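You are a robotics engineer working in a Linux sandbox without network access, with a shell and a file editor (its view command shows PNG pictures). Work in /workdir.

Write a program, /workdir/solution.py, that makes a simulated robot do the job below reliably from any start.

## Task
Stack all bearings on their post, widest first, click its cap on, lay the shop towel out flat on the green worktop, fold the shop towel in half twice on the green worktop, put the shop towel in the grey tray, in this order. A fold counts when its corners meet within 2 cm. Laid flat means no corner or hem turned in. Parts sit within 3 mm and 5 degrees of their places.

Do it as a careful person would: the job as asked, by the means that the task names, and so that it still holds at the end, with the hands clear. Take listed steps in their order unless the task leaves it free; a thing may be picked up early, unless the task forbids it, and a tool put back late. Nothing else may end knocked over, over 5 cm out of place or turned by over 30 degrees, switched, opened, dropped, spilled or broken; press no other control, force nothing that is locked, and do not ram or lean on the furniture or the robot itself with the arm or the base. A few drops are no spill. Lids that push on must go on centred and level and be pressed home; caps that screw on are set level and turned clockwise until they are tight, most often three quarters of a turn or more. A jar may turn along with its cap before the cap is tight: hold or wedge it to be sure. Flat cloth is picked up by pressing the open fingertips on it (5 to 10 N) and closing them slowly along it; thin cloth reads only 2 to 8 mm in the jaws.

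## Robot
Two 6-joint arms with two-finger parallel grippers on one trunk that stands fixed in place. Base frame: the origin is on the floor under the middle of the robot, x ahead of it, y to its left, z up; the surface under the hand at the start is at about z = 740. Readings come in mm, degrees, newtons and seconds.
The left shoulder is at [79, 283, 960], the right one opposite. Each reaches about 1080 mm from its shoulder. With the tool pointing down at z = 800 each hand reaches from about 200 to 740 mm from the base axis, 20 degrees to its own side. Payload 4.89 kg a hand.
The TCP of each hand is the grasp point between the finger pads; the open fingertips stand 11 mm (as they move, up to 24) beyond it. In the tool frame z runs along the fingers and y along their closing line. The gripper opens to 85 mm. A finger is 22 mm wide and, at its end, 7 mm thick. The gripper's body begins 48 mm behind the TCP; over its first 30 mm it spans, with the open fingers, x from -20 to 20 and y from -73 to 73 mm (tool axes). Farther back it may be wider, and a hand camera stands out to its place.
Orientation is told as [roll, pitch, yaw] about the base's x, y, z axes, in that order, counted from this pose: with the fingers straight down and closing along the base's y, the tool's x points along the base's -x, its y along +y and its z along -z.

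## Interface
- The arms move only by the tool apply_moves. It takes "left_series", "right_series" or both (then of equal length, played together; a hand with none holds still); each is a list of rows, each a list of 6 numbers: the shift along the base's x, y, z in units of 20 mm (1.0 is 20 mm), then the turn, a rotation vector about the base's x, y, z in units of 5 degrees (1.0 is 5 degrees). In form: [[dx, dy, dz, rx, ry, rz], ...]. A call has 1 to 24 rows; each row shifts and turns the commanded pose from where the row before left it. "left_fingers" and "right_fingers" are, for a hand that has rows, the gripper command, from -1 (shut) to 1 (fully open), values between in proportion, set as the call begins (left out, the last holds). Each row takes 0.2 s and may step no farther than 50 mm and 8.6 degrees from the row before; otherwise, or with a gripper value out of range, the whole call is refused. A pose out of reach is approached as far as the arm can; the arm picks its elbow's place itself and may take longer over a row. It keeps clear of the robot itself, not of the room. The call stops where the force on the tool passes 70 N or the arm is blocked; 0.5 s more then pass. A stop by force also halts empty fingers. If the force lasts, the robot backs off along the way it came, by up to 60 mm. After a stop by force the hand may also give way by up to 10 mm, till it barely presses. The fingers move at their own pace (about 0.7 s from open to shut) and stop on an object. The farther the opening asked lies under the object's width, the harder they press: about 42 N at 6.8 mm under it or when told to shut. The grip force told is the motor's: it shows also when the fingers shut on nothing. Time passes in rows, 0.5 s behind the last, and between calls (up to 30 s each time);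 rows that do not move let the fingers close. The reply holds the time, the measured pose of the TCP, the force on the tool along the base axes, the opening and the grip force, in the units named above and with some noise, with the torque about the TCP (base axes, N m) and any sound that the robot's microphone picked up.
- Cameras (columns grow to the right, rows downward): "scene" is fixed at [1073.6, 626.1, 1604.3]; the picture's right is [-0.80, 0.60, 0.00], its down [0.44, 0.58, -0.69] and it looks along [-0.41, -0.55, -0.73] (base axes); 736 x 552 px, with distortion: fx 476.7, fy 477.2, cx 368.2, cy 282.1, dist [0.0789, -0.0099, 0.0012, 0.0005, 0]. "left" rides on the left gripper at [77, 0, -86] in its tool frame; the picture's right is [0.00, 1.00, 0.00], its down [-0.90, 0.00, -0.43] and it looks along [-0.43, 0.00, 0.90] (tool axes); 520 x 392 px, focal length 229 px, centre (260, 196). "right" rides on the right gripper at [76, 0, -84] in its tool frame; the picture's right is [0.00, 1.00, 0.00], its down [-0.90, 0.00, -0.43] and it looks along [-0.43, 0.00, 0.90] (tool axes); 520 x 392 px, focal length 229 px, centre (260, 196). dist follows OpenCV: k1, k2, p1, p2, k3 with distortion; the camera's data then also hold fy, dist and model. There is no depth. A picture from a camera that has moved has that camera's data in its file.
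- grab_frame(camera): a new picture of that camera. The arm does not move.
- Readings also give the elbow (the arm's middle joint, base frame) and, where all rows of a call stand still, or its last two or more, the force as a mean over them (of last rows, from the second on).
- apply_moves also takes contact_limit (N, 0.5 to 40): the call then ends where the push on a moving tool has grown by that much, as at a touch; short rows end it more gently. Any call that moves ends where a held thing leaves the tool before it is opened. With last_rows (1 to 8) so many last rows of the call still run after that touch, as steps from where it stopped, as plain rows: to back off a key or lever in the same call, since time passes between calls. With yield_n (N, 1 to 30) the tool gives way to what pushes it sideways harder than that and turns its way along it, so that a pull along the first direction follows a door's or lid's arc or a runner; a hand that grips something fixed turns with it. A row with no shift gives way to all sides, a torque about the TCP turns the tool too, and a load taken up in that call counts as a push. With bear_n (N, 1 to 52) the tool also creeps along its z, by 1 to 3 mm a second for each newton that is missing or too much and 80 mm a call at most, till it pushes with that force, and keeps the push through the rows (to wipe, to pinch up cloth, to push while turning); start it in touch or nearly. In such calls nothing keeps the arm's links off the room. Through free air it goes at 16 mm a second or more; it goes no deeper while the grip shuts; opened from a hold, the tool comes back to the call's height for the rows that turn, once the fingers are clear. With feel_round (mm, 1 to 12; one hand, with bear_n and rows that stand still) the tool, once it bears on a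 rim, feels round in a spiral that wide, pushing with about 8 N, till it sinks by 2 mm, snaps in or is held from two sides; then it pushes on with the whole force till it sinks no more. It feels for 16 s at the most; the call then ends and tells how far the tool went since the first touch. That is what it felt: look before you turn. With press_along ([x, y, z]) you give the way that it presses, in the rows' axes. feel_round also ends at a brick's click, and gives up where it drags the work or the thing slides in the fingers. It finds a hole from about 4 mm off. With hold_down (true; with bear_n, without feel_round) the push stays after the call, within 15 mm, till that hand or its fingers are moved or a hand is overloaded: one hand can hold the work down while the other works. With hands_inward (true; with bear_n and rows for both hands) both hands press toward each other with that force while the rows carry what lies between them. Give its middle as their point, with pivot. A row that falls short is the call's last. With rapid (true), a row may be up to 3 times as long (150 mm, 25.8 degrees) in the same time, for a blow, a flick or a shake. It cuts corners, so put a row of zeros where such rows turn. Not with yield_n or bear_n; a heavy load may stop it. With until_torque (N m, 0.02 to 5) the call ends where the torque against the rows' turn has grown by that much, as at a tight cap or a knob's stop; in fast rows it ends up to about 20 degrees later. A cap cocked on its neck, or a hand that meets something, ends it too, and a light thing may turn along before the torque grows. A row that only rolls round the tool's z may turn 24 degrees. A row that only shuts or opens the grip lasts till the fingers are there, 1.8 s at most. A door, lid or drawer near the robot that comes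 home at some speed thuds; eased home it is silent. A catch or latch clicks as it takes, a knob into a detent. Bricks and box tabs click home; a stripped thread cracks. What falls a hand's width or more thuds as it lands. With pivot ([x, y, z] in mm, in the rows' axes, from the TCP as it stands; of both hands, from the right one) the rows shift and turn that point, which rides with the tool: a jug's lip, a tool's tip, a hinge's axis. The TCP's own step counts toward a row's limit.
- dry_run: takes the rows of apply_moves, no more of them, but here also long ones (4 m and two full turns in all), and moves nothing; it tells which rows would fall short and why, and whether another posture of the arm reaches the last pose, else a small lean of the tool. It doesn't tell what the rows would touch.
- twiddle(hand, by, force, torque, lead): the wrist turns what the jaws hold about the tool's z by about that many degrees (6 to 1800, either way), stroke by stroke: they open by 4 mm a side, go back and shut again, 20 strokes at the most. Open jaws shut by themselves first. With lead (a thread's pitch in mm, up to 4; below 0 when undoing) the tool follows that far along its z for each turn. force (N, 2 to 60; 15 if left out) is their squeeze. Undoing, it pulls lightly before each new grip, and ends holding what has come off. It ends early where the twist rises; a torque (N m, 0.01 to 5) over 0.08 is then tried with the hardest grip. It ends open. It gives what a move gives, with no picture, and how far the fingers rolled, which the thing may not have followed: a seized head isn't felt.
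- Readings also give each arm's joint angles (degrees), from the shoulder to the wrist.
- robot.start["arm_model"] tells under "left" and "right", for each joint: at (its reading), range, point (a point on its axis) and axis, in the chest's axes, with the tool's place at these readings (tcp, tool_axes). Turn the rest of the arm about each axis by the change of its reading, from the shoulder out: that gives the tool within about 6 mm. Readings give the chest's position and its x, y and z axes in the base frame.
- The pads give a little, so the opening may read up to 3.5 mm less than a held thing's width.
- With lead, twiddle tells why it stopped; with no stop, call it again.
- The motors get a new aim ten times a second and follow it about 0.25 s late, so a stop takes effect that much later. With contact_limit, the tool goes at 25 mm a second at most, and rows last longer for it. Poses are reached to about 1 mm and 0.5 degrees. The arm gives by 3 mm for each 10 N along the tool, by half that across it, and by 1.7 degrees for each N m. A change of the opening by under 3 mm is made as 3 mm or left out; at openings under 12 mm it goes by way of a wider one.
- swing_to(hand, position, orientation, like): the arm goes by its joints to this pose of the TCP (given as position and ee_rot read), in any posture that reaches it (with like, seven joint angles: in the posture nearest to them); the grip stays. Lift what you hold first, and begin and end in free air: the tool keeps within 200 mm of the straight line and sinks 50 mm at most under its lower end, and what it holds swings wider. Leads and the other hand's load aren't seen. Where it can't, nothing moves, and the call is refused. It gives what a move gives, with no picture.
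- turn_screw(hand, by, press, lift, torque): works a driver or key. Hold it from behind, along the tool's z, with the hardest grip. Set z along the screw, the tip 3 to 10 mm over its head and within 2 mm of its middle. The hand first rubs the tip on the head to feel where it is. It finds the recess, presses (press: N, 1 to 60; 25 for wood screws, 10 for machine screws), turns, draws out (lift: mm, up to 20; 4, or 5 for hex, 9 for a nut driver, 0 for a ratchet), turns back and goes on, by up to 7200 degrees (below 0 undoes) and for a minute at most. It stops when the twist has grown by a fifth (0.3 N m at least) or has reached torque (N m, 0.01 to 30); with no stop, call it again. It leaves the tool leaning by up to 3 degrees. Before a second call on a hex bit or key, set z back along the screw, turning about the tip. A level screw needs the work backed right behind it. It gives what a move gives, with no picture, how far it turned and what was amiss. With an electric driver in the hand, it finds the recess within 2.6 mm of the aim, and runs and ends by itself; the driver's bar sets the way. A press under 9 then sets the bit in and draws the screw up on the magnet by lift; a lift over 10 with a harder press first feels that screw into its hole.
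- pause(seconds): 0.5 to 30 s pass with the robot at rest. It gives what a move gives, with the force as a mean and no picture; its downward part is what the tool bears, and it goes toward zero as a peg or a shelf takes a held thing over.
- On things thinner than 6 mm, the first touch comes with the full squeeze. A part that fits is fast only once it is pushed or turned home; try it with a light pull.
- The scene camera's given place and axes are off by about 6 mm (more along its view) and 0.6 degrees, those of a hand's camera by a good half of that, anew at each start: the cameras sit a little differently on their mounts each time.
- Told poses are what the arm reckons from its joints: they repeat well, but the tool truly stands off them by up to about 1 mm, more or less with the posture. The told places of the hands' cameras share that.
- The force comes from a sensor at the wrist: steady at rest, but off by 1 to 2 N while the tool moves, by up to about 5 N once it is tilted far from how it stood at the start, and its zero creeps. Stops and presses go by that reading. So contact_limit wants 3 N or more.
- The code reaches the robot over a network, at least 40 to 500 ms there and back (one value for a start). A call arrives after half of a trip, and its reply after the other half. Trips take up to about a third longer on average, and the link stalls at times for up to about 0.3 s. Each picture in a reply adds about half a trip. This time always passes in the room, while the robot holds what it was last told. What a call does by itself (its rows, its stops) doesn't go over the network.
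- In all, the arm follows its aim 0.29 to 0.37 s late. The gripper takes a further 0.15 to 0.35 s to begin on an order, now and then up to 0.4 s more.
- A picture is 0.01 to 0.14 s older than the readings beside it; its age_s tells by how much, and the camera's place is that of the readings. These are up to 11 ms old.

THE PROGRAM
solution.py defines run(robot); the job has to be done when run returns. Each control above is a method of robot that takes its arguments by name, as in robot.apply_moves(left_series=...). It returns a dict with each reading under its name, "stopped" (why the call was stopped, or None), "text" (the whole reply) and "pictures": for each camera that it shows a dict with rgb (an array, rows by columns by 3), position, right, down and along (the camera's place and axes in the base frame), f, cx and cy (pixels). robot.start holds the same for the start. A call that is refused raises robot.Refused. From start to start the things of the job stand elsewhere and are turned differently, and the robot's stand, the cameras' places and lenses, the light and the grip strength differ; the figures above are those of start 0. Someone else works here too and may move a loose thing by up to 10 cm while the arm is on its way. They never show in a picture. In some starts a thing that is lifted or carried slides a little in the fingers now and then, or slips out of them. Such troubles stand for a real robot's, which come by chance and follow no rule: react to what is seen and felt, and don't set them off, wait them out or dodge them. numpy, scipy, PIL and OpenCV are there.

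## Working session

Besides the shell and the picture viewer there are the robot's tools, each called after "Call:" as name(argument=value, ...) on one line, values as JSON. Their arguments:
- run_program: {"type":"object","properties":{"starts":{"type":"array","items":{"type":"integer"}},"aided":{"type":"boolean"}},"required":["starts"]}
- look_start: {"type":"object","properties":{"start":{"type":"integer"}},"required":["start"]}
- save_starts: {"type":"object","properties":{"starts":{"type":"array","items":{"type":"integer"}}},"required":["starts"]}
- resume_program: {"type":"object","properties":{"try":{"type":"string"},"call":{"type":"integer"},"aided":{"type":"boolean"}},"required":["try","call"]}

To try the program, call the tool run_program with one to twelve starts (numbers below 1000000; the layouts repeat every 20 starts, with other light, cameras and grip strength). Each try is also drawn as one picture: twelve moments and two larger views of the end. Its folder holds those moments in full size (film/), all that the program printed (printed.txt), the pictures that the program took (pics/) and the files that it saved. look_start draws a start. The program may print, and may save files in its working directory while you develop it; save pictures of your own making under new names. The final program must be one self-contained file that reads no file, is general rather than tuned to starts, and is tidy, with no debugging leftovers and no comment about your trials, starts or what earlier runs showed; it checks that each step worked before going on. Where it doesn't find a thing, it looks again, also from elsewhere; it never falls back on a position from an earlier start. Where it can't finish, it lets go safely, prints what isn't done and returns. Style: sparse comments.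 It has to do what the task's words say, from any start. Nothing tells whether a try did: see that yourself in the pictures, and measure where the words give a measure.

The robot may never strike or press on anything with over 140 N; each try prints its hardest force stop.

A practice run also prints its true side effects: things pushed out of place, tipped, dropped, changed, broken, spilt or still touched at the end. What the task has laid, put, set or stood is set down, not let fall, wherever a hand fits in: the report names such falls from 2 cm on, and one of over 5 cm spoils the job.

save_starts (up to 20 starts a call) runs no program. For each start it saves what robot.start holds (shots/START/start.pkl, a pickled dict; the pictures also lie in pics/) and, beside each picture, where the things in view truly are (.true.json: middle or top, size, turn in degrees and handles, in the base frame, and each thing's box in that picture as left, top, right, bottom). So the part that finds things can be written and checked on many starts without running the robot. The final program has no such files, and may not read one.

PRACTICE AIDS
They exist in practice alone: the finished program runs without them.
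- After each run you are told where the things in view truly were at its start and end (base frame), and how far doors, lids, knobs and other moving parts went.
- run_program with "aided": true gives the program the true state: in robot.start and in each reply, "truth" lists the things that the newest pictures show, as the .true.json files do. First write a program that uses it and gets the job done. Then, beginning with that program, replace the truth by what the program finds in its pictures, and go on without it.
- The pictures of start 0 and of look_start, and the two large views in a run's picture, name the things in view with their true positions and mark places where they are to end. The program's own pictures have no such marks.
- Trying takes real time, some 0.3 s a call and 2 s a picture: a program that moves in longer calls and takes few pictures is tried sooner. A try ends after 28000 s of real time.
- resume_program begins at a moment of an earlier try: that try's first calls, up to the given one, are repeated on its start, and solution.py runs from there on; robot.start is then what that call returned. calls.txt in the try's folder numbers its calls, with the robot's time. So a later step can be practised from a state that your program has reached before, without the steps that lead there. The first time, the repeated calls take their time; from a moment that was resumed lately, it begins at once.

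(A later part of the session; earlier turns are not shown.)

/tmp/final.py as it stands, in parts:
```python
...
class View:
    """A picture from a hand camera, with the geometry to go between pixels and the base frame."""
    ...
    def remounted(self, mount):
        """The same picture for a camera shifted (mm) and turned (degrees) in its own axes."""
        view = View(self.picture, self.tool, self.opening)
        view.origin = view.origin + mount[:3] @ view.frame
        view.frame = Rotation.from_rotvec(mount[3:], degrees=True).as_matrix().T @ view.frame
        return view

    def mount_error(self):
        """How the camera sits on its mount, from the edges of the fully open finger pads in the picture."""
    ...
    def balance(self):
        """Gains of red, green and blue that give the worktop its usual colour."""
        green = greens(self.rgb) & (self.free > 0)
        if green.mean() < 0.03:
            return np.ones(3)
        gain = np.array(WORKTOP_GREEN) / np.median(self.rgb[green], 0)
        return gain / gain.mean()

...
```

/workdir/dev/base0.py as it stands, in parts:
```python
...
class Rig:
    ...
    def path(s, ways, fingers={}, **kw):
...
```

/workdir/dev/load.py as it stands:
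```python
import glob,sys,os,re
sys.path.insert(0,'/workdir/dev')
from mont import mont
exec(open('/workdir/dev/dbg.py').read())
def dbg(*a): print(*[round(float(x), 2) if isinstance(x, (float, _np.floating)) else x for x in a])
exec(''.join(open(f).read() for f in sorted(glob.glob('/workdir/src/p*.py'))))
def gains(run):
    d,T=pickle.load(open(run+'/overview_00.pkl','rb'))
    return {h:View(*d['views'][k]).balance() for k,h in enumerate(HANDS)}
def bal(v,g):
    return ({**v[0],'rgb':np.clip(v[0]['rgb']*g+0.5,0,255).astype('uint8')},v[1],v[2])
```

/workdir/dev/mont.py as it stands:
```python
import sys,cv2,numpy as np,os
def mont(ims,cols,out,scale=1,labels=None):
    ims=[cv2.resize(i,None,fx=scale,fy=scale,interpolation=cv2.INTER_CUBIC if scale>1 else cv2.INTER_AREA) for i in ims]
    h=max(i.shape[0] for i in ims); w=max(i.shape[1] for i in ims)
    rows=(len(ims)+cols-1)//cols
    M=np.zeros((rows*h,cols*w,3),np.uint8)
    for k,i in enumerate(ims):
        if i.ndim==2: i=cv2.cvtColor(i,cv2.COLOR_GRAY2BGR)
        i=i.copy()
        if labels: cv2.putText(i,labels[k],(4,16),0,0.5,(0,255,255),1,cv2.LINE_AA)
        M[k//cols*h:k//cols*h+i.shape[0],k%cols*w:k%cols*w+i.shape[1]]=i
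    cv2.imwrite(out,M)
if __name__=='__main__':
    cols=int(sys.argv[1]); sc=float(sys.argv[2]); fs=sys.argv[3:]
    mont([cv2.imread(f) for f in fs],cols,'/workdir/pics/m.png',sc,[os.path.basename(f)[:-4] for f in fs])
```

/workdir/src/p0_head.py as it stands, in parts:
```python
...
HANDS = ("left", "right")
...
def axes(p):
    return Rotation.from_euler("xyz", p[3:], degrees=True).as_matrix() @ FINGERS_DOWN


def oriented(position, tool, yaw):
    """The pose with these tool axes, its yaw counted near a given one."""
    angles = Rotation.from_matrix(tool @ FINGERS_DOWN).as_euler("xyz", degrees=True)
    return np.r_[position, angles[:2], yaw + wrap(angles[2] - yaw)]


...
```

Call:
run_program(starts=[166,167,168,169,170,171,172,173,174,175,176,177])

```text
start 166: the program ran to its end; ended at 1065 s after 622 calls; force stops 0; side effects: none; picture: runs/045_start166/film.png
truly, at the start (base frame, mm): white-sealed bearing middle [611.0, 190.0, 755.0], turned -114.0 degrees; black-sealed bearing middle [462.0, 78.0, 756.0], turned -46.0 degrees; blue-sealed bearing middle [492.0, 192.0, 756.0], turned -90.0 degrees; red-sealed bearing middle [570.0, 30.0, 755.0], turned -85.0 degrees; green-sealed bearing middle [381.0, 216.0, 754.0], turned -147.0 degrees; orange-sealed bearing middle [586.0, 120.0, 754.0], turned -90.0 degrees; brown-sealed bearing middle [538.0, 99.0, 753.0], turned 41.0 degrees; keeper cap middle [310.0, 213.0, 758.0], turned -73.0 degrees; shop towel middle [472.0, -182.0, 759.0], its own corners [[443.0, -185.0, 741.0], [399.0, -282.0, 743.0], [558.0, -237.0, 741.0], [525.0, -34.0, 741.0]], 27% lying open; green worktop top [647.0, -260.0, 740.0], turned -90.0 degrees; grey tray top [465.0, -617.0, 744.0],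 turned -104.0 degrees; red scrap tray middle [728.0, 580.0, 757.0], turned -90.0 degrees; new copper coil middle [608.0, 610.0, 759.0], turned -90.0 degrees; bearing board middle [458.0, 130.0, 744.0], turned -90.0 degrees; bearing post middle [373.0, 90.0, 804.0], turned -90.0 degrees
truly, at the end (base frame, mm): white-sealed bearing middle [375.0, 91.0, 769.0], turned -128.0 degrees; black-sealed bearing middle [375.0, 92.0, 783.0], turned -11.0 degrees; blue-sealed bearing middle [375.0, 92.0, 798.0], turned -152.0 degrees; red-sealed bearing middle [375.0, 91.0, 811.0], turned -83.0 degrees; green-sealed bearing middle [375.0, 91.0, 822.0], turned 169.0 degrees; orange-sealed bearing middle [375.0, 92.0, 833.0], turned -31.0 degrees; brown-sealed bearing middle [375.0, 91.0, 842.0], turned 46.0 degrees; keeper cap middle [375.0, 91.0, 856.0], turned -44.0 degrees; shop towel middle [466.0, -615.0, 748.0], its own corners [[571.0, -531.0, 752.0], [579.0, -545.0, 745.0], [573.0, -544.0, 758.0], [576.0, -549.0, 759.0]], 26% lying open; green worktop top [647.0, -260.0, 740.0], turned -90.0 degrees; grey tray top [465.0, -617.0, 744.0], turned -104.0 degrees; blue t-shirt middle [744.0, -623.0, 784.0], its own corners (two of the hem, then the upper outer ends) [[651.0, -630.0, 743.0], [755.0, -604.0, 742.0], [665.0, -751.0, 752.0], [675.0, -563.0, 741.0]], the middle of its top edge [854.0, -654.0, 744.0], 12% lying open; new copper coil middle [608.0, 610.0, 759.0], turned -90.0 degrees; grey tray middle [465.0, -617.0, 757.0], turned -104.0 degrees; red scrap tray middle [728.0, 580.0, 757.0], turned -90.0 degrees

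start 167: the program ran to its end; ended at 1210 s after 829 calls; force stops 0; side effects: none; picture: runs/045_start167/film.png
truly, at the start (base frame, mm): white-sealed bearing middle [703.0, 359.0, 755.0], turned -64.0 degrees; black-sealed bearing middle [583.0, 185.0, 756.0], turned -132.0 degrees; blue-sealed bearing middle [568.0, 342.0, 756.0], turned -94.0 degrees; red-sealed bearing middle [680.0, 181.0, 755.0], turned 114.0 degrees; green-sealed bearing middle [496.0, 388.0, 754.0], turned 117.0 degrees; orange-sealed bearing middle [699.0, 258.0, 754.0], turned 6.0 degrees; brown-sealed bearing middle [626.0, 280.0, 753.0], turned -90.0 degrees; keeper cap middle [390.0, 400.0, 749.0], turned 163.0 degrees; shop towel middle [605.0, -59.0, 759.0], its own corners [[581.0, -41.0, 741.0], [493.0, -117.0, 745.0], [636.0, -170.0, 741.0], [750.0, 31.0, 741.0]], 27% lying open; green worktop top [747.0, -110.0, 740.0], turned -90.0 degrees; grey tray top [588.0, -467.0, 744.0], turned -96.0 degrees; bearing post middle [473.0, 240.0, 804.0], turned -90.0 degrees; bearing board middle [558.0, 280.0, 744.0], turned -90.0 degrees
truly, at the end (base frame, mm): white-sealed bearing middle [468.0, 241.0, 769.0], turned -78.0 degrees; black-sealed bearing middle [468.0, 240.0, 783.0], turned -119.0 degrees; blue-sealed bearing middle [469.0, 240.0, 798.0], turned -79.0 degrees; red-sealed bearing middle [468.0, 240.0, 811.0], turned 114.0 degrees; green-sealed bearing middle [468.0, 241.0, 822.0], turned -174.0 degrees; orange-sealed bearing middle [468.0, 241.0, 833.0], turned -9.0 degrees; brown-sealed bearing middle [468.0, 240.0, 842.0], turned -75.0 degrees; keeper cap middle [468.0, 240.0, 856.0], turned 146.0 degrees; shop towel middle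 [588.0, -465.0, 748.0], its own corners [[670.0, -374.0, 767.0], [688.0, -382.0, 755.0], [685.0, -379.0, 756.0], [669.0, -362.0, 753.0]], 26% lying open; green worktop top [747.0, -110.0, 740.0], turned -90.0 degrees; grey tray top [588.0, -467.0, 744.0], turned -96.0 degrees; blue t-shirt middle [844.0, -473.0, 784.0], its own corners (two of the hem, then the upper outer ends) [[751.0, -480.0, 743.0], [855.0, -454.0, 742.0], [765.0, -599.0, 752.0], [776.0, -413.0, 741.0]], the middle of its top edge [954.0, -504.0, 744.0], 12% lying open; grey tray middle [588.0, -467.0, 757.0], turned -96.0 degrees; bearing post middle [468.0, 240.0, 804.0], turned -90.0 degrees; bearing board middle [555.0, 280.0, 744.0], turned -90.0 degrees

start 168: the program ran to its end; ended at 442 s after 343 calls; force stops 0; side effects: none; picture: runs/045_start168/film.png
truly, at the start (base frame, mm): white-sealed bearing middle [669.0, 271.0, 755.0], turned -104.0 degrees; black-sealed bearing middle [594.0, 118.0, 756.0], turned -90.0 degrees; blue-sealed bearing middle [533.0, 284.0, 756.0], turned -159.0 degrees; red-sealed bearing middle [699.0, 111.0, 755.0], turned -36.0 degrees; green-sealed bearing middle [533.0, 217.0, 754.0], turned 171.0 degrees; orange-sealed bearing middle [686.0, 170.0, 754.0], turned -90.0 degrees; brown-sealed bearing middle [615.0, 187.0, 753.0], turned 148.0 degrees; keeper cap middle [452.0, 304.0, 752.0], turned 9.0 degrees; shop towel middle [601.0, -164.0, 760.0], its own corners [[575.0, -146.0, 741.0], [493.0, -213.0, 742.0], [653.0, -260.0, 742.0], [745.0, -53.0, 741.0]], 27% lying open; green worktop top [747.0, -210.0, 740.0], turned -90.0 degrees; grey tray top [556.0, -565.0, 744.0], turned -117.0 degrees; bearing board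 middle [558.0, 180.0, 744.0], turned -90.0 degrees; bearing post middle [473.0, 140.0, 804.0], turned -90.0 degrees; new copper coil middle [708.0, 660.0, 759.0], turned -90.0 degrees
truly, at the end (base frame, mm): white-sealed bearing middle [474.0, 140.0, 769.0], turned -118.0 degrees; black-sealed bearing middle [474.0, 140.0, 783.0], turned -96.0 degrees; blue-sealed bearing middle [474.0, 140.0, 798.0], turned -173.0 degrees; red-sealed bearing middle [474.0, 140.0, 811.0], turned -16.0 degrees; green-sealed bearing middle [474.0, 140.0, 822.0], turned -166.0 degrees; orange-sealed bearing middle [686.0, 170.0, 754.0], turned -90.0 degrees; brown-sealed bearing middle [615.0, 187.0, 753.0], turned 148.0 degrees; keeper cap middle [452.0, 304.0, 752.0], turned 9.0 degrees; shop towel middle [601.0, -164.0, 760.0], its own corners [[575.0, -146.0, 741.0], [493.0, -213.0, 742.0], [653.0, -260.0, 742.0], [745.0, -53.0, 741.0]], 27% lying open; green worktop top [747.0, -210.0, 740.0], turned -90.0 degrees; grey tray top [556.0, -565.0, 744.0], turned -117.0 degrees; bearing board middle [558.0, 180.0, 744.0], turned -90.0 degrees; bearing post middle [474.0, 140.0, 804.0], turned -89.0 degrees; grey tray middle [556.0, -565.0, 757.0], turned -117.0 degrees
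Not done: stacking the bearings and capping the post; folding and stowing the towel (the orange-sealed bearing is not on the post)

start 169: the program ran to its end; ended at 958 s after 622 calls; force stops 0; side effects: none; picture: runs/045_start169/film.png
truly, at the start (base frame, mm): white-sealed bearing middle [576.0, 240.0, 755.0], turned -90.0 degrees; black-sealed bearing middle [462.0, 104.0, 756.0], turned 154.0 degrees; blue-sealed bearing middle [495.0, 292.0, 754.0], turned -112.0 degrees; red-sealed bearing middle [563.0, 77.0, 755.0], turned 36.0 degrees; green-sealed bearing middle [291.0, 186.0, 752.0], turned -65.0 degrees; orange-sealed bearing middle [586.0, 170.0, 754.0], turned -90.0 degrees; brown-sealed bearing middle [487.0, 189.0, 753.0], turned 47.0 degrees; keeper cap middle [622.0, 295.0, 753.0], turned 85.0 degrees; shop towel middle [564.0, -126.0, 759.0], its own corners [[536.0, -137.0, 741.0], [503.0, -233.0, 741.0], [659.0, -168.0, 757.0], [611.0, 42.0, 741.0]], 29% lying open; green worktop top [647.0, -210.0, 740.0], turned -90.0 degrees; grey tray top [474.0, -513.0, 744.0], turned -90.0 degrees; new copper coil middle [608.0, 660.0, 759.0], turned -90.0 degrees; red scrap tray middle [728.0, 630.0, 757.0], turned -90.0 degrees; wing nut middle [668.0, 797.0, 867.0], turned -90.0 degrees
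truly, at the end (base frame, mm): white-sealed bearing middle [374.0, 141.0, 769.0], turned -105.0 degrees; black-sealed bearing middle [374.0, 141.0, 783.0], turned -142.0 degrees; blue-sealed bearing middle [374.0, 141.0, 798.0], turned -16.0 degrees; red-sealed bearing middle [374.0, 141.0, 811.0], turned 19.0 degrees; green-sealed bearing middle [374.0, 141.0, 822.0], turned -66.0 degrees; orange-sealed bearing middle [374.0, 141.0, 833.0], turned -150.0 degrees; brown-sealed bearing middle [374.0, 141.0, 842.0], turned 17.0 degrees; keeper cap middle [374.0, 141.0, 856.0], turned -126.0 degrees; shop towel middle [478.0, -519.0, 747.0], its own corners [[574.0, -425.0, 746.0], [576.0, -426.0, 745.0], [570.0, -433.0, 754.0], [572.0, -425.0, 759.0]], 26% lying open; green worktop top [647.0, -210.0, 740.0], turned -90.0 degrees; grey tray top [474.0, -513.0, 744.0], turned -90.0 degrees; blue t-shirt middle [744.0, -573.0, 784.0], its own corners (two of the hem, then the upper outer ends) [[651.0, -580.0, 743.0], [755.0, -554.0, 742.0], [664.0, -698.0, 752.0], [675.0, -513.0, 741.0]], the middle of its top edge [854.0, -604.0, 744.0], 12% lying open; grey tray middle [474.0, -513.0, 757.0], turned -90.0 degrees; bearing board middle [458.0, 180.0, 744.0], turned -90.0 degrees; bearing post middle [374.0, 141.0, 804.0], turned -90.0 degrees

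start 170: the program ran to its end; ended at 2269 s after 1225 calls; force stops 0; side effects: none; picture: runs/045_start170/film.png
truly, at the start (base frame, mm): white-sealed bearing middle [697.0, 238.0, 755.0], turned 26.0 degrees; black-sealed bearing middle [597.0, 81.0, 756.0], turned -13.0 degrees; blue-sealed bearing middle [584.0, 294.0, 754.0], turned 54.0 degrees; red-sealed bearing middle [680.0, 108.0, 755.0], turned -90.0 degrees; green-sealed bearing middle [503.0, 218.0, 754.0], turned 8.0 degrees; orange-sealed bearing middle [570.0, 207.0, 754.0], turned -53.0 degrees; brown-sealed bearing middle [625.0, 193.0, 753.0], turned -90.0 degrees; keeper cap middle [352.0, 224.0, 749.0], turned -150.0 degrees; shop towel middle [563.0, -153.0, 763.0], its own corners [[534.0, -164.0, 741.0], [472.0, -242.0, 741.0], [613.0, -216.0, 748.0], [647.0, -7.0, 741.0]], 22% lying open; green worktop top [747.0, -210.0, 740.0], turned -90.0 degrees; grey tray top [566.0, -519.0, 744.0], turned -96.0 degrees; bearing board middle [558.0, 180.0, 744.0], turned -90.0 degrees; bearing post middle [473.0, 140.0, 804.0], turned -90.0 degrees; new copper coil middle [708.0, 660.0, 759.0], turned -90.0 degrees
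truly, at the end (base frame, mm): white-sealed bearing middle [471.0, 139.0, 769.0], turned 13.0 degrees; black-sealed bearing middle [471.0, 139.0, 783.0], turned 2.0 degrees; blue-sealed bearing middle [471.0, 139.0, 798.0], turned 142.0 degrees; red-sealed bearing middle [471.0, 139.0, 811.0], turned -90.0 degrees; green-sealed bearing middle [471.0, 139.0, 822.0], turned -21.0 degrees; orange-sealed bearing middle [471.0, 139.0, 833.0], turned -22.0 degrees; brown-sealed bearing middle [471.0, 139.0, 842.0], turned -75.0 degrees; keeper cap middle [471.0, 139.0, 856.0], turned -86.0 degrees; shop towel middle [670.0, -117.0, 744.0], its own corners [[504.0, 75.0, 752.0], [455.0, -273.0, 741.0], [837.0, -320.0, 741.0], [837.0, 7.0, 764.0]], 85% lying open; green worktop top [747.0, -210.0, 740.0], turned -90.0 degrees; grey tray top [566.0, -519.0, 744.0], turned -96.0 degrees; bearing post middle [471.0, 139.0, 804.0], turned -90.0 degrees; bearing board middle [556.0, 179.0, 744.0], turned -90.0 degrees
Not done: folding and stowing the towel (the towel does not lie flat)

start 171: the program ran to its end; ended at 399 s after 299 calls; force stops 0; side effects: none; picture: runs/045_start171/film.png
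truly, at the start (base frame, mm): white-sealed bearing middle [597.0, 292.0, 755.0], turned 93.0 degrees; black-sealed bearing middle [468.0, 131.0, 756.0], turned 171.0 degrees; blue-sealed bearing middle [504.0, 305.0, 756.0], turned -68.0 degrees; red-sealed bearing middle [508.0, 214.0, 755.0], turned 86.0 degrees; green-sealed bearing middle [378.0, 326.0, 754.0], turned 126.0 degrees; orange-sealed bearing middle [586.0, 220.0, 754.0], turned -90.0 degrees; brown-sealed bearing middle [446.0, 195.0, 753.0], turned -63.0 degrees; keeper cap middle [325.0, 353.0, 752.0], turned -2.0 degrees; shop towel middle [611.0, -152.0, 760.0], its own corners [[562.0, -148.0, 742.0], [504.0, -203.0, 744.0], [621.0, -238.0, 745.0], [749.0, -34.0, 741.0]], 29% lying open; green worktop top [647.0, -160.0, 740.0], turned -90.0 degrees; grey tray top [496.0, -452.0, 744.0], turned -94.0 degrees; bearing board middle [458.0, 230.0, 744.0], turned -90.0 degrees; bearing post middle [373.0, 190.0, 804.0], turned -90.0 degrees; new copper coil middle [608.0, 710.0, 759.0], turned -90.0 degrees
truly, at the end (base frame, mm): white-sealed bearing middle [370.0, 195.0, 769.0], turned 76.0 degrees; black-sealed bearing middle [370.0, 195.0, 783.0], turned -169.0 degrees; blue-sealed bearing middle [370.0, 194.0, 798.0], turned -40.0 degrees; red-sealed bearing middle [369.0, 195.0, 811.0], turned 102.0 degrees; green-sealed bearing middle [370.0, 195.0, 822.0], turned 155.0 degrees; orange-sealed bearing middle [583.0, 222.0, 754.0], turned -90.0 degrees; brown-sealed bearing middle [443.0, 198.0, 753.0], turned -64.0 degrees; keeper cap middle [325.0, 353.0, 752.0], turned -2.0 degrees; shop towel middle [611.0, -152.0, 760.0], its own corners [[562.0, -148.0, 742.0], [504.0, -203.0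, 744.0], [621.0, -238.0, 745.0], [749.0, -34.0, 741.0]], 29% lying open; green worktop top [647.0, -160.0, 740.0], turned -90.0 degrees; grey tray top [496.0, -452.0, 744.0], turned -94.0 degrees; bearing board middle [455.0, 233.0, 744.0], turned -90.0 degrees; bearing post middle [369.0, 195.0, 804.0], turned -90.0 degrees; grey tray middle [496.0, -452.0, 757.0], turned -94.0 degrees; blue t-shirt middle [745.0, -522.0, 784.0], its own corners (two of the hem, then the upper outer ends) [[651.0, -530.0, 743.0], [755.0, -504.0, 742.0], [664.0, -648.0, 752.0], [676.0, -463.0, 741.0]], the middle of its top edge [854.0, -554.0, 744.0], 12% lying open
Not done: stacking the bearings and capping the post; folding and stowing the towel (the orange-sealed bearing is not on the post)

start 172: the program ran to its end; ended at 398 s after 300 calls; force stops 0; side effects: none; picture: runs/045_start172/film.png
truly, at the start (base frame, mm): white-sealed bearing middle [599.0, 308.0, 755.0], turned -46.0 degrees; black-sealed bearing middle [494.0, 134.0, 756.0], turned -11.0 degrees; blue-sealed bearing middle [504.0, 318.0, 756.0], turned -111.0 degrees; red-sealed bearing middle [580.0, 158.0, 755.0], turned -90.0 degrees; green-sealed bearing middle [363.0, 267.0, 754.0], turned 28.0 degrees; orange-sealed bearing middle [586.0, 220.0, 754.0], turned -90.0 degrees; brown-sealed bearing middle [526.0, 230.0, 753.0], turned -90.0 degrees; keeper cap middle [282.0, 240.0, 752.0], turned 91.0 degrees; shop towel middle [492.0, -133.0, 760.0], its own corners [[463.0, -139.0, 741.0], [420.0, -234.0, 742.0], [568.0, -192.0, 741.0], [549.0, 1.0, 742.0]], 24% lying open; green worktop top [647.0, -160.0, 740.0], turned -90.0 degrees; new copper coil middle [608.0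, 710.0, 759.0], turned -90.0 degrees; red scrap tray middle [728.0, 680.0, 757.0], turned -90.0 degrees; wing nut middle [668.0, 847.0, 867.0], turned -90.0 degrees; bearing post middle [373.0, 190.0, 804.0], turned -90.0 degrees; bearing board middle [458.0, 230.0, 744.0], turned -90.0 degrees; volute cover middle [654.0, 900.0, 875.0], turned -90.0 degrees
truly, at the end (base frame, mm): white-sealed bearing middle [371.0, 188.0, 769.0], turned -61.0 degrees; black-sealed bearing middle [371.0, 188.0, 783.0], turned 7.0 degrees; blue-sealed bearing middle [371.0, 188.0, 798.0], turned -106.0 degrees; red-sealed bearing middle [371.0, 188.0, 811.0], turned -89.0 degrees; green-sealed bearing middle [371.0, 188.0, 822.0], turned -17.0 degrees; orange-sealed bearing middle [584.0, 220.0, 754.0], turned -90.0 degrees; brown-sealed bearing middle [524.0, 229.0, 753.0], turned -90.0 degrees; keeper cap middle [282.0, 240.0, 752.0], turned 91.0 degrees; shop towel middle [492.0, -133.0, 760.0], its own corners [[463.0, -139.0, 741.0], [420.0, -234.0, 742.0], [568.0, -192.0, 741.0], [549.0, 1.0, 742.0]], 24% lying open; green worktop top [647.0, -160.0, 740.0], turned -90.0 degrees; grey tray top [457.0, -462.0, 744.0], turned -60.0 degrees; bearing board middle [455.0, 229.0, 744.0], turned -90.0 degrees; bearing post middle [371.0, 188.0, 804.0], turned -90.0 degrees; grey tray middle [457.0, -462.0, 757.0], turned -60.0 degrees; blue t-shirt middle [745.0, -522.0, 784.0], its own corners (two of the hem, then the upper outer ends) [[651.0, -530.0, 743.0], [755.0, -504.0, 742.0], [664.0, -648.0, 752.0], [676.0, -463.0, 741.0]], the middle of its top edge [854.0, -554.0, 744.0], 12% lying open
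Not done: stacking the bearings and capping the post; folding and stowing the towel (the orange-sealed bearing is not on the post)

start 173: the program ran to its end; ended at 940 s after 619 calls; force stops 0; side effects: none; picture: runs/045_start173/film.png
truly, at the start (base frame, mm): white-sealed bearing middle [677.0, 221.0, 755.0], turned -135.0 degrees; black-sealed bearing middle [558.0, 124.0, 756.0], turned 2.0 degrees; blue-sealed bearing middle [499.0, 213.0, 756.0], turned 37.0 degrees; red-sealed bearing middle [663.0, 64.0, 755.0], turned 100.0 degrees; green-sealed bearing middle [403.0, 188.0, 754.0], turned 65.0 degrees; orange-sealed bearing middle [686.0, 120.0, 754.0], turned -90.0 degrees; brown-sealed bearing middle [557.0, 41.0, 753.0], turned -114.0 degrees; keeper cap middle [396.0, 246.0, 753.0], turned -129.0 degrees; shop towel middle [618.0, -234.0, 761.0], its own corners [[594.0, -222.0, 741.0], [512.0, -285.0, 743.0], [666.0, -311.0, 741.0], [765.0, -153.0, 741.0]], 25% lying open; green worktop top [747.0, -260.0, 740.0], turned -90.0 degrees; grey tray top [546.0, -629.0, 744.0], turned -84.0 degrees; bearing board middle [558.0, 130.0, 744.0], turned -90.0 degrees; bearing post middle [473.0, 90.0, 804.0], turned -90.0 degrees; new copper coil middle [708.0, 610.0, 759.0], turned -90.0 degrees
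truly, at the end (base frame, mm): white-sealed bearing middle [471.0, 93.0, 769.0], turned -149.0 degrees; black-sealed bearing middle [471.0, 93.0, 783.0], turned 18.0 degrees; blue-sealed bearing middle [471.0, 93.0, 798.0], turned -36.0 degrees; red-sealed bearing middle [471.0, 93.0, 811.0], turned 177.0 degrees; green-sealed bearing middle [471.0, 93.0, 822.0], turned 67.0 degrees; orange-sealed bearing middle [471.0, 92.0, 833.0], turned -58.0 degrees; brown-sealed bearing middle [471.0, 92.0, 842.0], turned -110.0 degrees; keeper cap middle [471.0, 93.0, 856.0], turned -32.0 degrees; shop towel middle [559.0, -641.0, 747.0], its own corners [[654.0, -546.0, 752.0], [647.0, -545.0, 759.0], [651.0, -557.0, 759.0], [653.0, -544.0, 745.0]], 26% lying open; green worktop top [747.0, -260.0, 740.0], turned -90.0 degrees; grey tray top [546.0, -629.0, 744.0], turned -84.0 degrees; blue t-shirt middle [845.0, -623.0, 784.0], its own corners (two of the hem, then the upper outer ends) [[751.0, -630.0, 743.0], [855.0, -604.0, 742.0], [764.0, -748.0, 752.0], [776.0, -563.0, 741.0]], the middle of its top edge [954.0, -654.0, 744.0], 12% lying open; grey tray middle [546.0, -629.0, 757.0], turned -84.0 degrees; new copper coil middle [708.0, 610.0, 759.0], turned -90.0 degrees

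start 174: the program ran to its end; ended at 723 s after 573 calls; force stops 0; side effects: none; picture: runs/045_start174/film.png
truly, at the start (base frame, mm): white-sealed bearing middle [676.0, 240.0, 755.0], turned -90.0 degrees; black-sealed bearing middle [586.0, 80.0, 756.0], turned -175.0 degrees; blue-sealed bearing middle [574.0, 268.0, 756.0], turned -72.0 degrees; red-sealed bearing middle [578.0, 157.0, 755.0], turned -94.0 degrees; green-sealed bearing middle [493.0, 278.0, 754.0], turned 44.0 degrees; orange-sealed bearing middle [686.0, 170.0, 754.0], turned -90.0 degrees; brown-sealed bearing middle [666.0, 94.0, 753.0], turned -98.0 degrees; keeper cap middle [402.0, 276.0, 758.0], turned 2.0 degrees; shop towel middle [676.0, -160.0, 758.0], its own corners [[638.0, -149.0, 742.0], [572.0, -229.0, 745.0], [737.0, -222.0, 741.0], [782.0, -19.0, 741.0]], 30% lying open; green worktop top [747.0, -210.0, 740.0], turned -90.0 degrees; grey tray top [596.0, -585.0, 744.0], turned -96.0 degrees; bearing post middle [473.0, 140.0, 804.0], turned -90.0 degrees; bearing board middle [558.0, 180.0, 744.0], turned -90.0 degrees
truly, at the end (base frame, mm): white-sealed bearing middle [473.0, 140.0, 769.0], turned -105.0 degrees; black-sealed bearing middle [474.0, 140.0, 783.0], turned -161.0 degrees; blue-sealed bearing middle [473.0, 140.0, 798.0], turned -57.0 degrees; red-sealed bearing middle [473.0, 140.0, 811.0], turned -78.0 degrees; green-sealed bearing middle [473.0, 140.0, 822.0], turned 44.0 degrees; orange-sealed bearing middle [474.0, 140.0, 833.0], turned -120.0 degrees; brown-sealed bearing middle [473.0, 140.0, 842.0], turned -99.0 degrees; keeper cap middle [473.0, 140.0, 856.0], turned 32.0 degrees; shop towel middle [589.0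, -584.0, 747.0], its own corners [[681.0, -487.0, 746.0], [683.0, -488.0, 745.0], [679.0, -493.0, 762.0], [679.0, -491.0, 762.0]], 25% lying open; green worktop top [747.0, -210.0, 740.0], turned -90.0 degrees; grey tray top [596.0, -585.0, 744.0], turned -96.0 degrees; blue t-shirt middle [844.0, -573.0, 784.0], its own corners (two of the hem, then the upper outer ends) [[751.0, -580.0, 742.0], [855.0, -554.0, 742.0], [765.0, -701.0, 752.0], [776.0, -513.0, 741.0]], the middle of its top edge [954.0, -604.0, 744.0], 12% lying open; grey tray middle [596.0, -585.0, 757.0], turned -96.0 degrees; bearing post middle [473.0, 140.0, 804.0], turned -90.0 degrees; bearing board middle [558.0, 180.0, 744.0], turned -90.0 degrees

start 175: the program ran to its end; ended at 887 s after 573 calls; force stops 0; side effects: none; picture: runs/045_start175/film.png
truly, at the start (base frame, mm): white-sealed bearing middle [638.0, 195.0, 755.0], turned 85.0 degrees; black-sealed bearing middle [513.0, 76.0, 756.0], turned -38.0 degrees; blue-sealed bearing middle [546.0, 250.0, 752.0], turned -113.0 degrees; red-sealed bearing middle [656.0, 62.0, 755.0], turned 72.0 degrees; green-sealed bearing middle [441.0, 192.0, 754.0], turned 151.0 degrees; orange-sealed bearing middle [636.0, 120.0, 754.0], turned -90.0 degrees; brown-sealed bearing middle [576.0, 130.0, 753.0], turned -90.0 degrees; keeper cap middle [339.0, 105.0, 754.0], turned -49.0 degrees; shop towel middle [608.0, -220.0, 760.0], its own corners [[592.0, -190.0, 741.0], [500.0, -257.0, 747.0], [664.0, -311.0, 743.0], [720.0, -120.0, 741.0]], 26% lying open; green worktop top [697.0, -260.0, 740.0], turned -90.0 degrees; grey tray top [523.0, -551.0, 744.0], turned -77.0 degrees; new copper coil middle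 [658.0, 610.0, 759.0], turned -90.0 degrees; bearing post middle [423.0, 90.0, 804.0], turned -90.0 degrees; red scrap tray middle [778.0, 580.0, 757.0], turned -90.0 degrees; bearing board middle [508.0, 130.0, 744.0], turned -90.0 degrees; wing nut middle [718.0, 747.0, 867.0], turned -90.0 degrees
truly, at the end (base frame, mm): white-sealed bearing middle [417.0, 94.0, 769.0], turned 69.0 degrees; black-sealed bearing middle [417.0, 94.0, 783.0], turned 6.0 degrees; blue-sealed bearing middle [417.0, 94.0, 798.0], turned -24.0 degrees; red-sealed bearing middle [417.0, 94.0, 811.0], turned 72.0 degrees; green-sealed bearing middle [417.0, 94.0, 822.0], turned 135.0 degrees; orange-sealed bearing middle [417.0, 94.0, 833.0], turned -45.0 degrees; brown-sealed bearing middle [417.0, 94.0, 842.0], turned -91.0 degrees; keeper cap middle [417.0, 94.0, 856.0], turned -45.0 degrees; shop towel middle [513.0, -545.0, 747.0], its own corners [[578.0, -428.0, 746.0], [576.0, -426.0, 745.0], [567.0, -429.0, 762.0], [579.0, -427.0, 747.0]], 26% lying open; green worktop top [697.0, -260.0, 740.0], turned -90.0 degrees; grey tray top [523.0, -551.0, 744.0], turned -77.0 degrees; blue t-shirt middle [795.0, -622.0, 784.0], its own corners (two of the hem, then the upper outer ends) [[701.0, -630.0, 743.0], [805.0, -604.0, 742.0], [714.0, -748.0, 752.0], [726.0, -563.0, 741.0]], the middle of its top edge [904.0, -654.0, 744.0], 12% lying open; grey tray middle [523.0, -551.0, 757.0], turned -77.0 degrees

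start 176: the program ran to its end; ended at 1883 s after 1286 calls; force stops 0; side effects: none; picture: runs/045_start176/film.png
truly, at the start (base frame, mm): white-sealed bearing middle [622.0, 348.0, 755.0], turned -20.0 degrees; black-sealed bearing middle [574.0, 215.0, 756.0], turned -18.0 degrees; blue-sealed bearing middle [527.0, 352.0, 756.0], turned -138.0 degrees; red-sealed bearing middle [684.0, 196.0, 755.0], turned 12.0 degrees; green-sealed bearing middle [392.0, 306.0, 752.0], turned -8.0 degrees; orange-sealed bearing middle [686.0, 270.0, 754.0], turned -90.0 degrees; brown-sealed bearing middle [626.0, 280.0, 753.0], turned -90.0 degrees; keeper cap middle [416.0, 356.0, 758.0], turned 14.0 degrees; shop towel middle [653.0, -65.0, 761.0], its own corners [[623.0, -74.0, 741.0], [595.0, -176.0, 745.0], [728.0, -124.0, 741.0], [730.0, 77.0, 741.0]], 24% lying open; grey tray top [588.0, -474.0, 744.0], turned -89.0 degrees; bearing post middle [473.0, 240.0, 804.0], turned -90.0 degrees; bearing board middle [558.0, 280.0, 744.0], turned -90.0 degrees
truly, at the end (base frame, mm): white-sealed bearing middle [466.0, 245.0, 769.0], turned -35.0 degrees; black-sealed bearing middle [466.0, 244.0, 783.0], turned 41.0 degrees; blue-sealed bearing middle [466.0, 245.0, 798.0], turned -98.0 degrees; red-sealed bearing middle [466.0, 245.0, 811.0], turned 75.0 degrees; green-sealed bearing middle [466.0, 245.0, 822.0], turned -15.0 degrees; orange-sealed bearing middle [466.0, 245.0, 833.0], turned -30.0 degrees; brown-sealed bearing middle [466.0, 245.0, 842.0], turned -105.0 degrees; keeper cap middle [466.0, 245.0, 856.0], turned -47.0 degrees; shop towel middle [591.0, -473.0, 748.0], its own corners [[679.0, -381.0, 756.0], [676.0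, -368.0, 752.0], [682.0, -377.0, 751.0], [683.0, -381.0, 749.0]], 26% lying open; green worktop top [747.0, -110.0, 740.0], turned -90.0 degrees; grey tray top [588.0, -474.0, 744.0], turned -89.0 degrees; blue t-shirt middle [845.0, -473.0, 784.0], its own corners (two of the hem, then the upper outer ends) [[751.0, -480.0, 743.0], [855.0, -454.0, 742.0], [765.0, -599.0, 752.0], [776.0, -413.0, 741.0]], the middle of its top edge [954.0, -504.0, 744.0], 12% lying open; bearing post middle [466.0, 245.0, 804.0], turned -89.0 degrees; grey tray middle [588.0, -474.0, 757.0], turned -89.0 degrees; bearing board middle [555.0, 282.0, 744.0], turned -90.0 degrees

start 177: the program ran to its end; ended at 1369 s after 974 calls; force stops 0; side effects: none; picture: runs/045_start177/film.png
truly, at the start (base frame, mm): white-sealed bearing middle [591.0, 167.0, 755.0], turned 127.0 degrees; black-sealed bearing middle [461.0, 118.0, 756.0], turned -153.0 degrees; blue-sealed bearing middle [487.0, 222.0, 756.0], turned -14.0 degrees; red-sealed bearing middle [580.0, 58.0, 755.0], turned -90.0 degrees; green-sealed bearing middle [382.0, 170.0, 754.0], turned 148.0 degrees; orange-sealed bearing middle [524.0, 50.0, 754.0], turned -73.0 degrees; brown-sealed bearing middle [448.0, 49.0, 753.0], turned 92.0 degrees; keeper cap middle [305.0, 231.0, 758.0], turned 76.0 degrees; shop towel middle [539.0, -252.0, 759.0], its own corners [[508.0, -239.0, 741.0], [444.0, -332.0, 746.0], [589.0, -308.0, 741.0], [655.0, -112.0, 741.0]], 29% lying open; green worktop top [647.0, -260.0, 740.0], turned -90.0 degrees; grey tray top [453.0, -546.0, 744.0], turned -76.0 degrees; new copper coil middle [608.0, 610.0, 759.0], turned -90.0 degrees; red scrap tray middle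 [728.0, 580.0, 757.0], turned -90.0 degrees; wing nut middle [668.0, 747.0, 867.0], turned -90.0 degrees; bearing post middle [373.0, 90.0, 804.0], turned -90.0 degrees; bearing board middle [458.0, 130.0, 744.0], turned -90.0 degrees
truly, at the end (base frame, mm): white-sealed bearing middle [374.0, 91.0, 769.0], turned 136.0 degrees; black-sealed bearing middle [374.0, 91.0, 783.0], turned -164.0 degrees; blue-sealed bearing middle [374.0, 91.0, 798.0], turned 62.0 degrees; red-sealed bearing middle [374.0, 91.0, 811.0], turned -119.0 degrees; green-sealed bearing middle [374.0, 91.0, 822.0], turned 135.0 degrees; orange-sealed bearing middle [374.0, 91.0, 833.0], turned 4.0 degrees; brown-sealed bearing middle [374.0, 91.0, 842.0], turned 106.0 degrees; keeper cap middle [374.0, 91.0, 856.0], turned 91.0 degrees; shop towel middle [437.0, -542.0, 748.0], its own corners [[495.0, -420.0, 751.0], [494.0, -422.0, 758.0], [486.0, -431.0, 764.0], [493.0, -420.0, 749.0]], 26% lying open; green worktop top [647.0, -260.0, 740.0], turned -90.0 degrees; grey tray top [453.0, -546.0, 744.0], turned -76.0 degrees; blue t-shirt middle [745.0, -622.0, 784.0], its own corners (two of the hem, then the upper outer ends) [[651.0, -630.0, 743.0], [755.0, -604.0, 742.0], [664.0, -748.0, 752.0], [676.0, -563.0, 741.0]], the middle of its top edge [854.0, -654.0, 744.0], 12% lying open; new copper coil middle [608.0, 610.0, 759.0], turned -90.0 degrees; grey tray middle [453.0, -546.0, 757.0], turned -76.0 degrees; red scrap tray middle [728.0, 580.0, 757.0], turned -90.0 degrees
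```

```bash
cd /workdir; for s in 168 171 172; do echo == $s; tail -75 runs/045_start$s/calls.txt | cut -c1-170; ls runs/045_start$s/pics | tail -3; done 2>&1 | head -130
```

```text
== 168
269 359.5 s grab_frame
270 361.1 s apply_moves
271 361.3 s grab_frame
272 362.5 s dry_run
273 363.8 s apply_moves
274 365.3 s apply_moves
275 365.6 s grab_frame
276 367.5 s apply_moves
277 367.7 s grab_frame
278 368.0 s dry_run
279 369.6 s apply_moves
280 371.4 s apply_moves
281 371.6 s grab_frame
282 372.9 s apply_moves
283 373.1 s grab_frame
284 374.5 s apply_moves
285 374.8 s grab_frame
286 376.1 s apply_moves
287 376.3 s grab_frame
288 378.1 s apply_moves
289 378.2 s grab_frame
290 379.6 s apply_moves
291 379.9 s grab_frame
292 381.3 s apply_moves
293 381.5 s grab_frame
294 383.0 s apply_moves
295 383.1 s grab_frame
296 385.0 s apply_moves
297 385.2 s grab_frame
298 386.6 s apply_moves
299 386.8 s grab_frame
300 388.7 s apply_moves
301 388.9 s grab_frame
302 390.1 s apply_moves
303 390.3 s grab_frame
304 396.6 s dry_run
305 398.5 s apply_moves
306 400.1 s apply_moves
307 400.3 s grab_frame
308 402.2 s apply_moves
309 402.4 s grab_frame
310 402.7 s dry_run
311 404.4 s apply_moves
312 406.1 s apply_moves
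313 406.3 s grab_frame
314 407.7 s apply_moves
315 407.9 s grab_frame
316 409.3 s apply_moves
317 409.6 s grab_frame
318 411.0 s apply_moves
319 411.2 s grab_frame
320 412.9 s apply_moves
321 413.1 s grab_frame
322 414.5 s apply_moves
323 414.7 s grab_frame
324 416.2 s apply_moves
325 416.4 s grab_frame
326 417.8 s apply_moves
327 418.1 s grab_frame
328 420.6 s apply_moves
329 420.8 s grab_frame
330 422.1 s apply_moves
331 422.4 s grab_frame
332 424.1 s apply_moves
333 424.3 s grab_frame
334 426.4 s apply_moves
335 426.6 s grab_frame
336 434.3 s dry_run
337 436.2 s apply_moves
338 437.8 s apply_moves
339 438.0 s grab_frame
340 439.9 s apply_moves
341 440.1 s grab_frame
342 440.6 s dry_run
343 442.2 s apply_moves
381_left.png
383_left.json
383_left.png
== 171
225 298.3 s grab_frame
226 299.9 s apply_moves
227 300.2 s grab_frame
228 301.6 s dry_run
229 303.1 s apply_moves
230 304.8 s apply_moves
231 305.1 s grab_frame
232 307.3 s apply_moves
233 307.6 s grab_frame
234 307.9 s dry_run
235 310.6 s apply_moves
236 312.3 s apply_moves
237 312.6 s grab_frame
238 315.2 s apply_moves
239 315.5 s grab_frame
240 317.1 s apply_moves
241 317.4 s grab_frame
242 318.9 s apply_moves
243 319.2 s grab_frame
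244 321.0 s apply_moves
245 321.3 s grab_frame
246 323.7 s apply_moves
247 324.0 s grab_frame
248 325.7 s apply_moves
249 325.9 s grab_frame
250 327.6 s apply_moves
251 327.9 s grab_frame
252 329.6 s apply_moves
253 329.8 s grab_frame
254 332.6 s apply_moves
255 332.8 s grab_frame
256 334.5 s apply_moves
257 334.8 s grab_frame
258 336.4 s apply_moves
259 336.9 s grab_frame
260 344.0 s dry_run
261 347.2 s apply_moves
262 349.7 s apply_moves
263 350.0 s grab_frame
264 352.0 s apply_moves
265 352.3 s grab_frame
266 352.7 s dry_run
267 354.5 s apply_moves
268 356.2 s apply_moves
269 356.5 s grab_frame
270 358.2 s apply_moves
271 358.4 s grab_frame
272 360.1 s apply_moves
273 360.4 s grab_frame
274 361.9 s apply_moves
```

View /workdir/runs/045_start171/film.png

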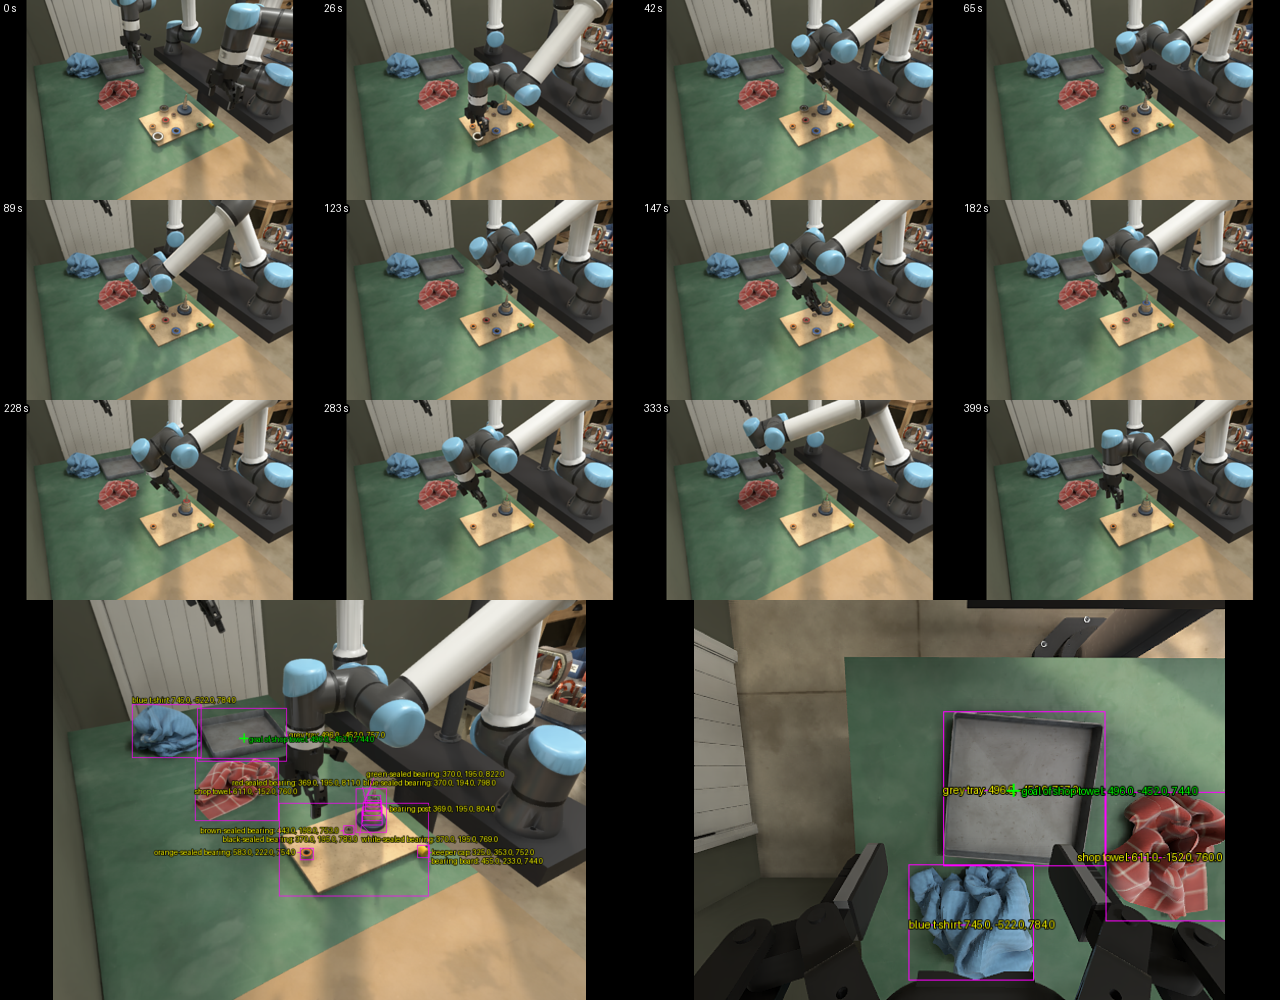

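```bash
cd /workdir; cat dev/pics_at.py; cat runs/045_start171/pics/$(ls runs/045_start171/pics | grep json | tail -1); echo; for s in 168 171 172; do ls runs/045_start$s/pics | grep png | head -8 | tr '\n' ' '; ls runs/045_start$s/pics | grep png | tail -2| tr '\n' ' '; echo; done; python dev/mont.py 4 0.8 $(for s in 168 171 172; do ls runs/045_start$s/pics/*.png | tail -4; done)
```

```text
# usage: pics_at.py run regex [n_after] -> prints the picture files taken after the log line that matches
import sys,re,glob,os
def pics_after(R,pat,n=3,occ=0):
    t=0;hits=[]
    for l in open(R+'/log.txt'):
        m=re.match(r'\s+mv ([\d.]+)',l)
        if m: t=float(m[1])
        if re.search(pat,l): hits.append(t)
    if len(hits)<=occ: return []
    t=hits[occ]; out=[]
    P=[f for f in sorted(glob.glob(R+'/pics/*.png'),key=lambda f:int(os.path.basename(f).split('_')[0])) if '/000_' not in f]
    T=[float(l.split()[1]) for l in open(R+'/calls.txt') if l.split()[-1]=='grab_frame']
    out=[f for f,u in zip(P,T) if u>=t-0.01]
    return out[:n]
if __name__=='__main__':
    print(*pics_after(sys.argv[1],sys.argv[2],int(sys.argv[3]),int(sys.argv[4]) if len(sys.argv)>4 else 0))
{"position": [507.1, 221.2, 902.7], "right": [0.0029, 1.0, 0.0037], "down": [0.8997, -0.0043, 0.4365], "along": [0.4366, 0.0021, -0.8997], "f": 229.0, "cx": 260.0, "cy": 196.0, "age_s": 0.025}
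000_left.png 000_right.png 000_scene.png 002_left.png 003_left.png 004_right.png 005_right.png 007_left.png 381_left.png 383_left.png 
000_left.png 000_right.png 000_scene.png 002_left.png 003_left.png 004_right.png 005_right.png 008_left.png 335_left.png 337_left.png 
000_left.png 000_right.png 000_scene.png 002_left.png 003_left.png 004_right.png 005_right.png 008_left.png 335_left.png 337_left.png 
```

View /workdir/pics/m.png

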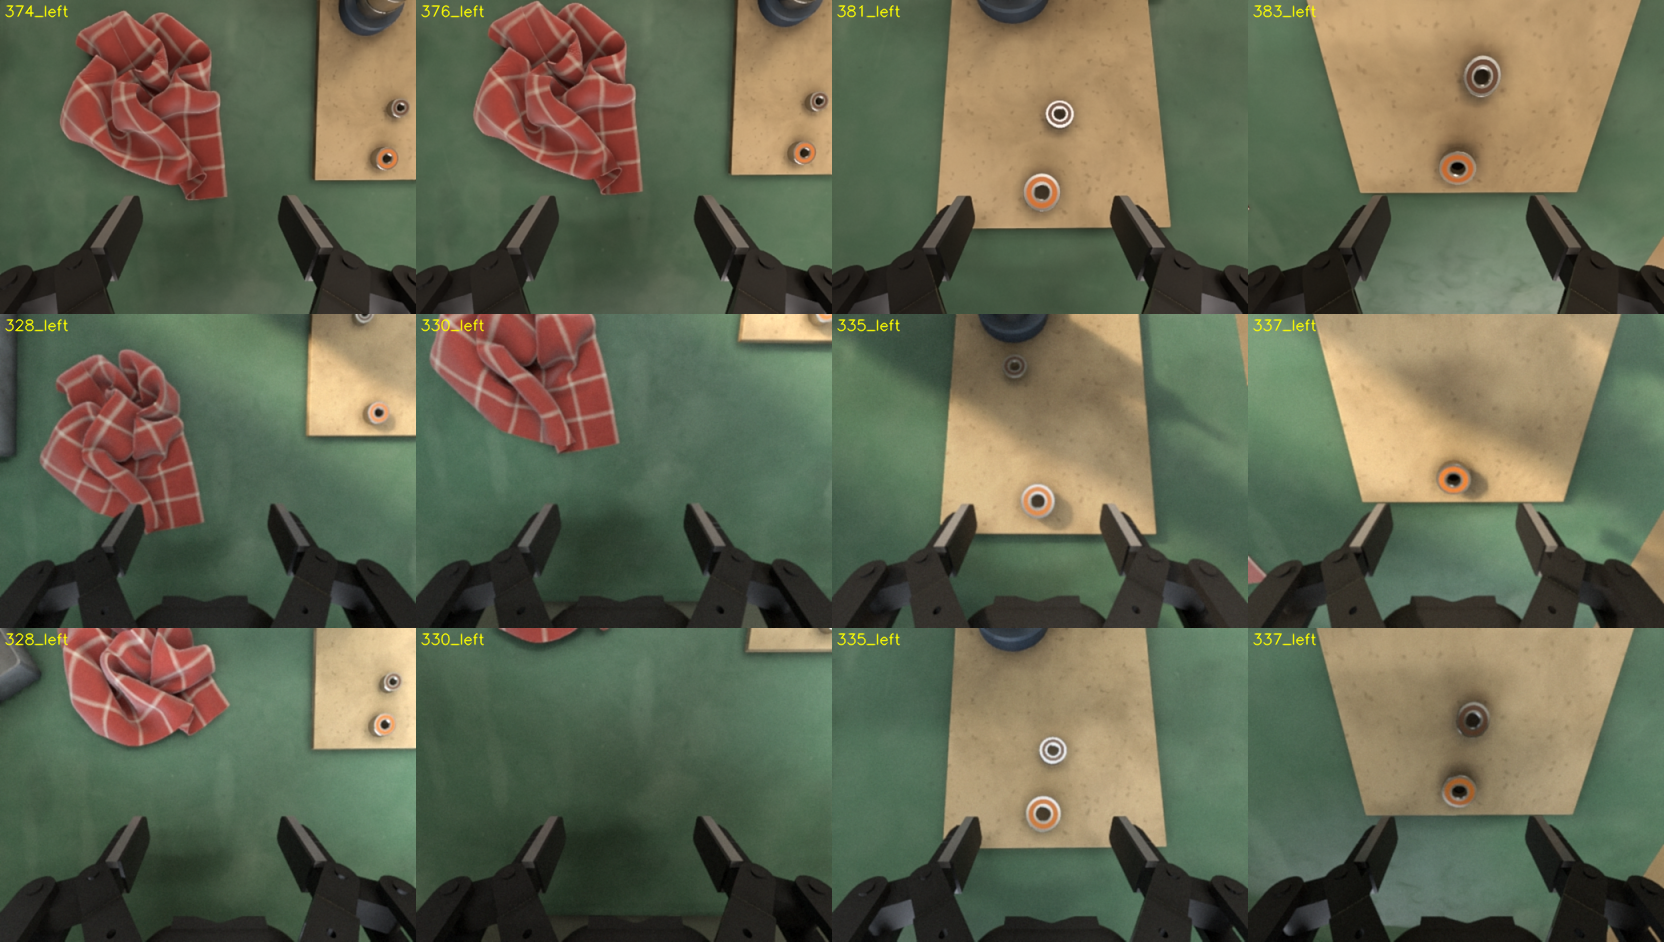

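```bash
cd /workdir; cat > dev/replay.py <<'E'
import sys; sys.path.insert(0,'/workdir/dev')
exec(open('/workdir/dev/load.py').read())
import json
from PIL import Image
def pic(f):
    d=json.load(open(f[:-4]+'.json')); d['rgb']=np.array(Image.open(f).convert('RGB')); return d
class Rep:
    def __init__(s,R):
        s.R=R; s.files=[f for f in sorted(glob.glob(R+'/pics/*.png'),key=lambda f:int(os.path.basename(f).split('_')[0])) if '/000_' not in f]
        s.T=[float(l.split()[1]) for l in open(R+'/calls.txt') if l.split()[-1]=='grab_frame']
        s.N=[int(l.split()[0]) for l in open(R+'/calls.txt') if l.split()[-1]=='grab_frame']
        st=pickle.load(open('/workdir/shots/%s/start.pkl'%R.split('start')[-1],'rb'))
        s.rel={}; s.mount={}; s.gain={}
        for h in HANDS:
            p=np.array([*st[h+'_position'],*st[h+'_ee_rot']],float); c=st['pictures'][h]; A=axes(p)
            s.rel[h]=(A.T@(np.array(c['position'])-p[:3]), np.array([c['right'],c['down'],c['along']])@A)
            f=[f for f in s.files if h in os.path.basename(f)][0]
            v=View(pic(f),s.tool(pic(f),h),85); s.mount[h]=v.mount_error(); s.gain[h]=v.balance()
    def tool(s,c,h):
        off,F=s.rel[h]; A=np.array([c['right'],c['down'],c['along']]).T@F
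        u,_,vt=np.linalg.svd(A); A=u@vt
        return oriented(np.array(c['position'])-A@off,A,0)
    def view(s,k,opening=85):
        f=s.files[k]; h='left' if 'left' in os.path.basename(f) else 'right'; c=pic(f)
        c['rgb']=np.clip(c['rgb']*s.gain[h]+0.5,0,255).astype('uint8')
        return View(c,s.tool(c,h),opening).remounted(s.mount[h])
E
echo ok
```

```text
ok
```

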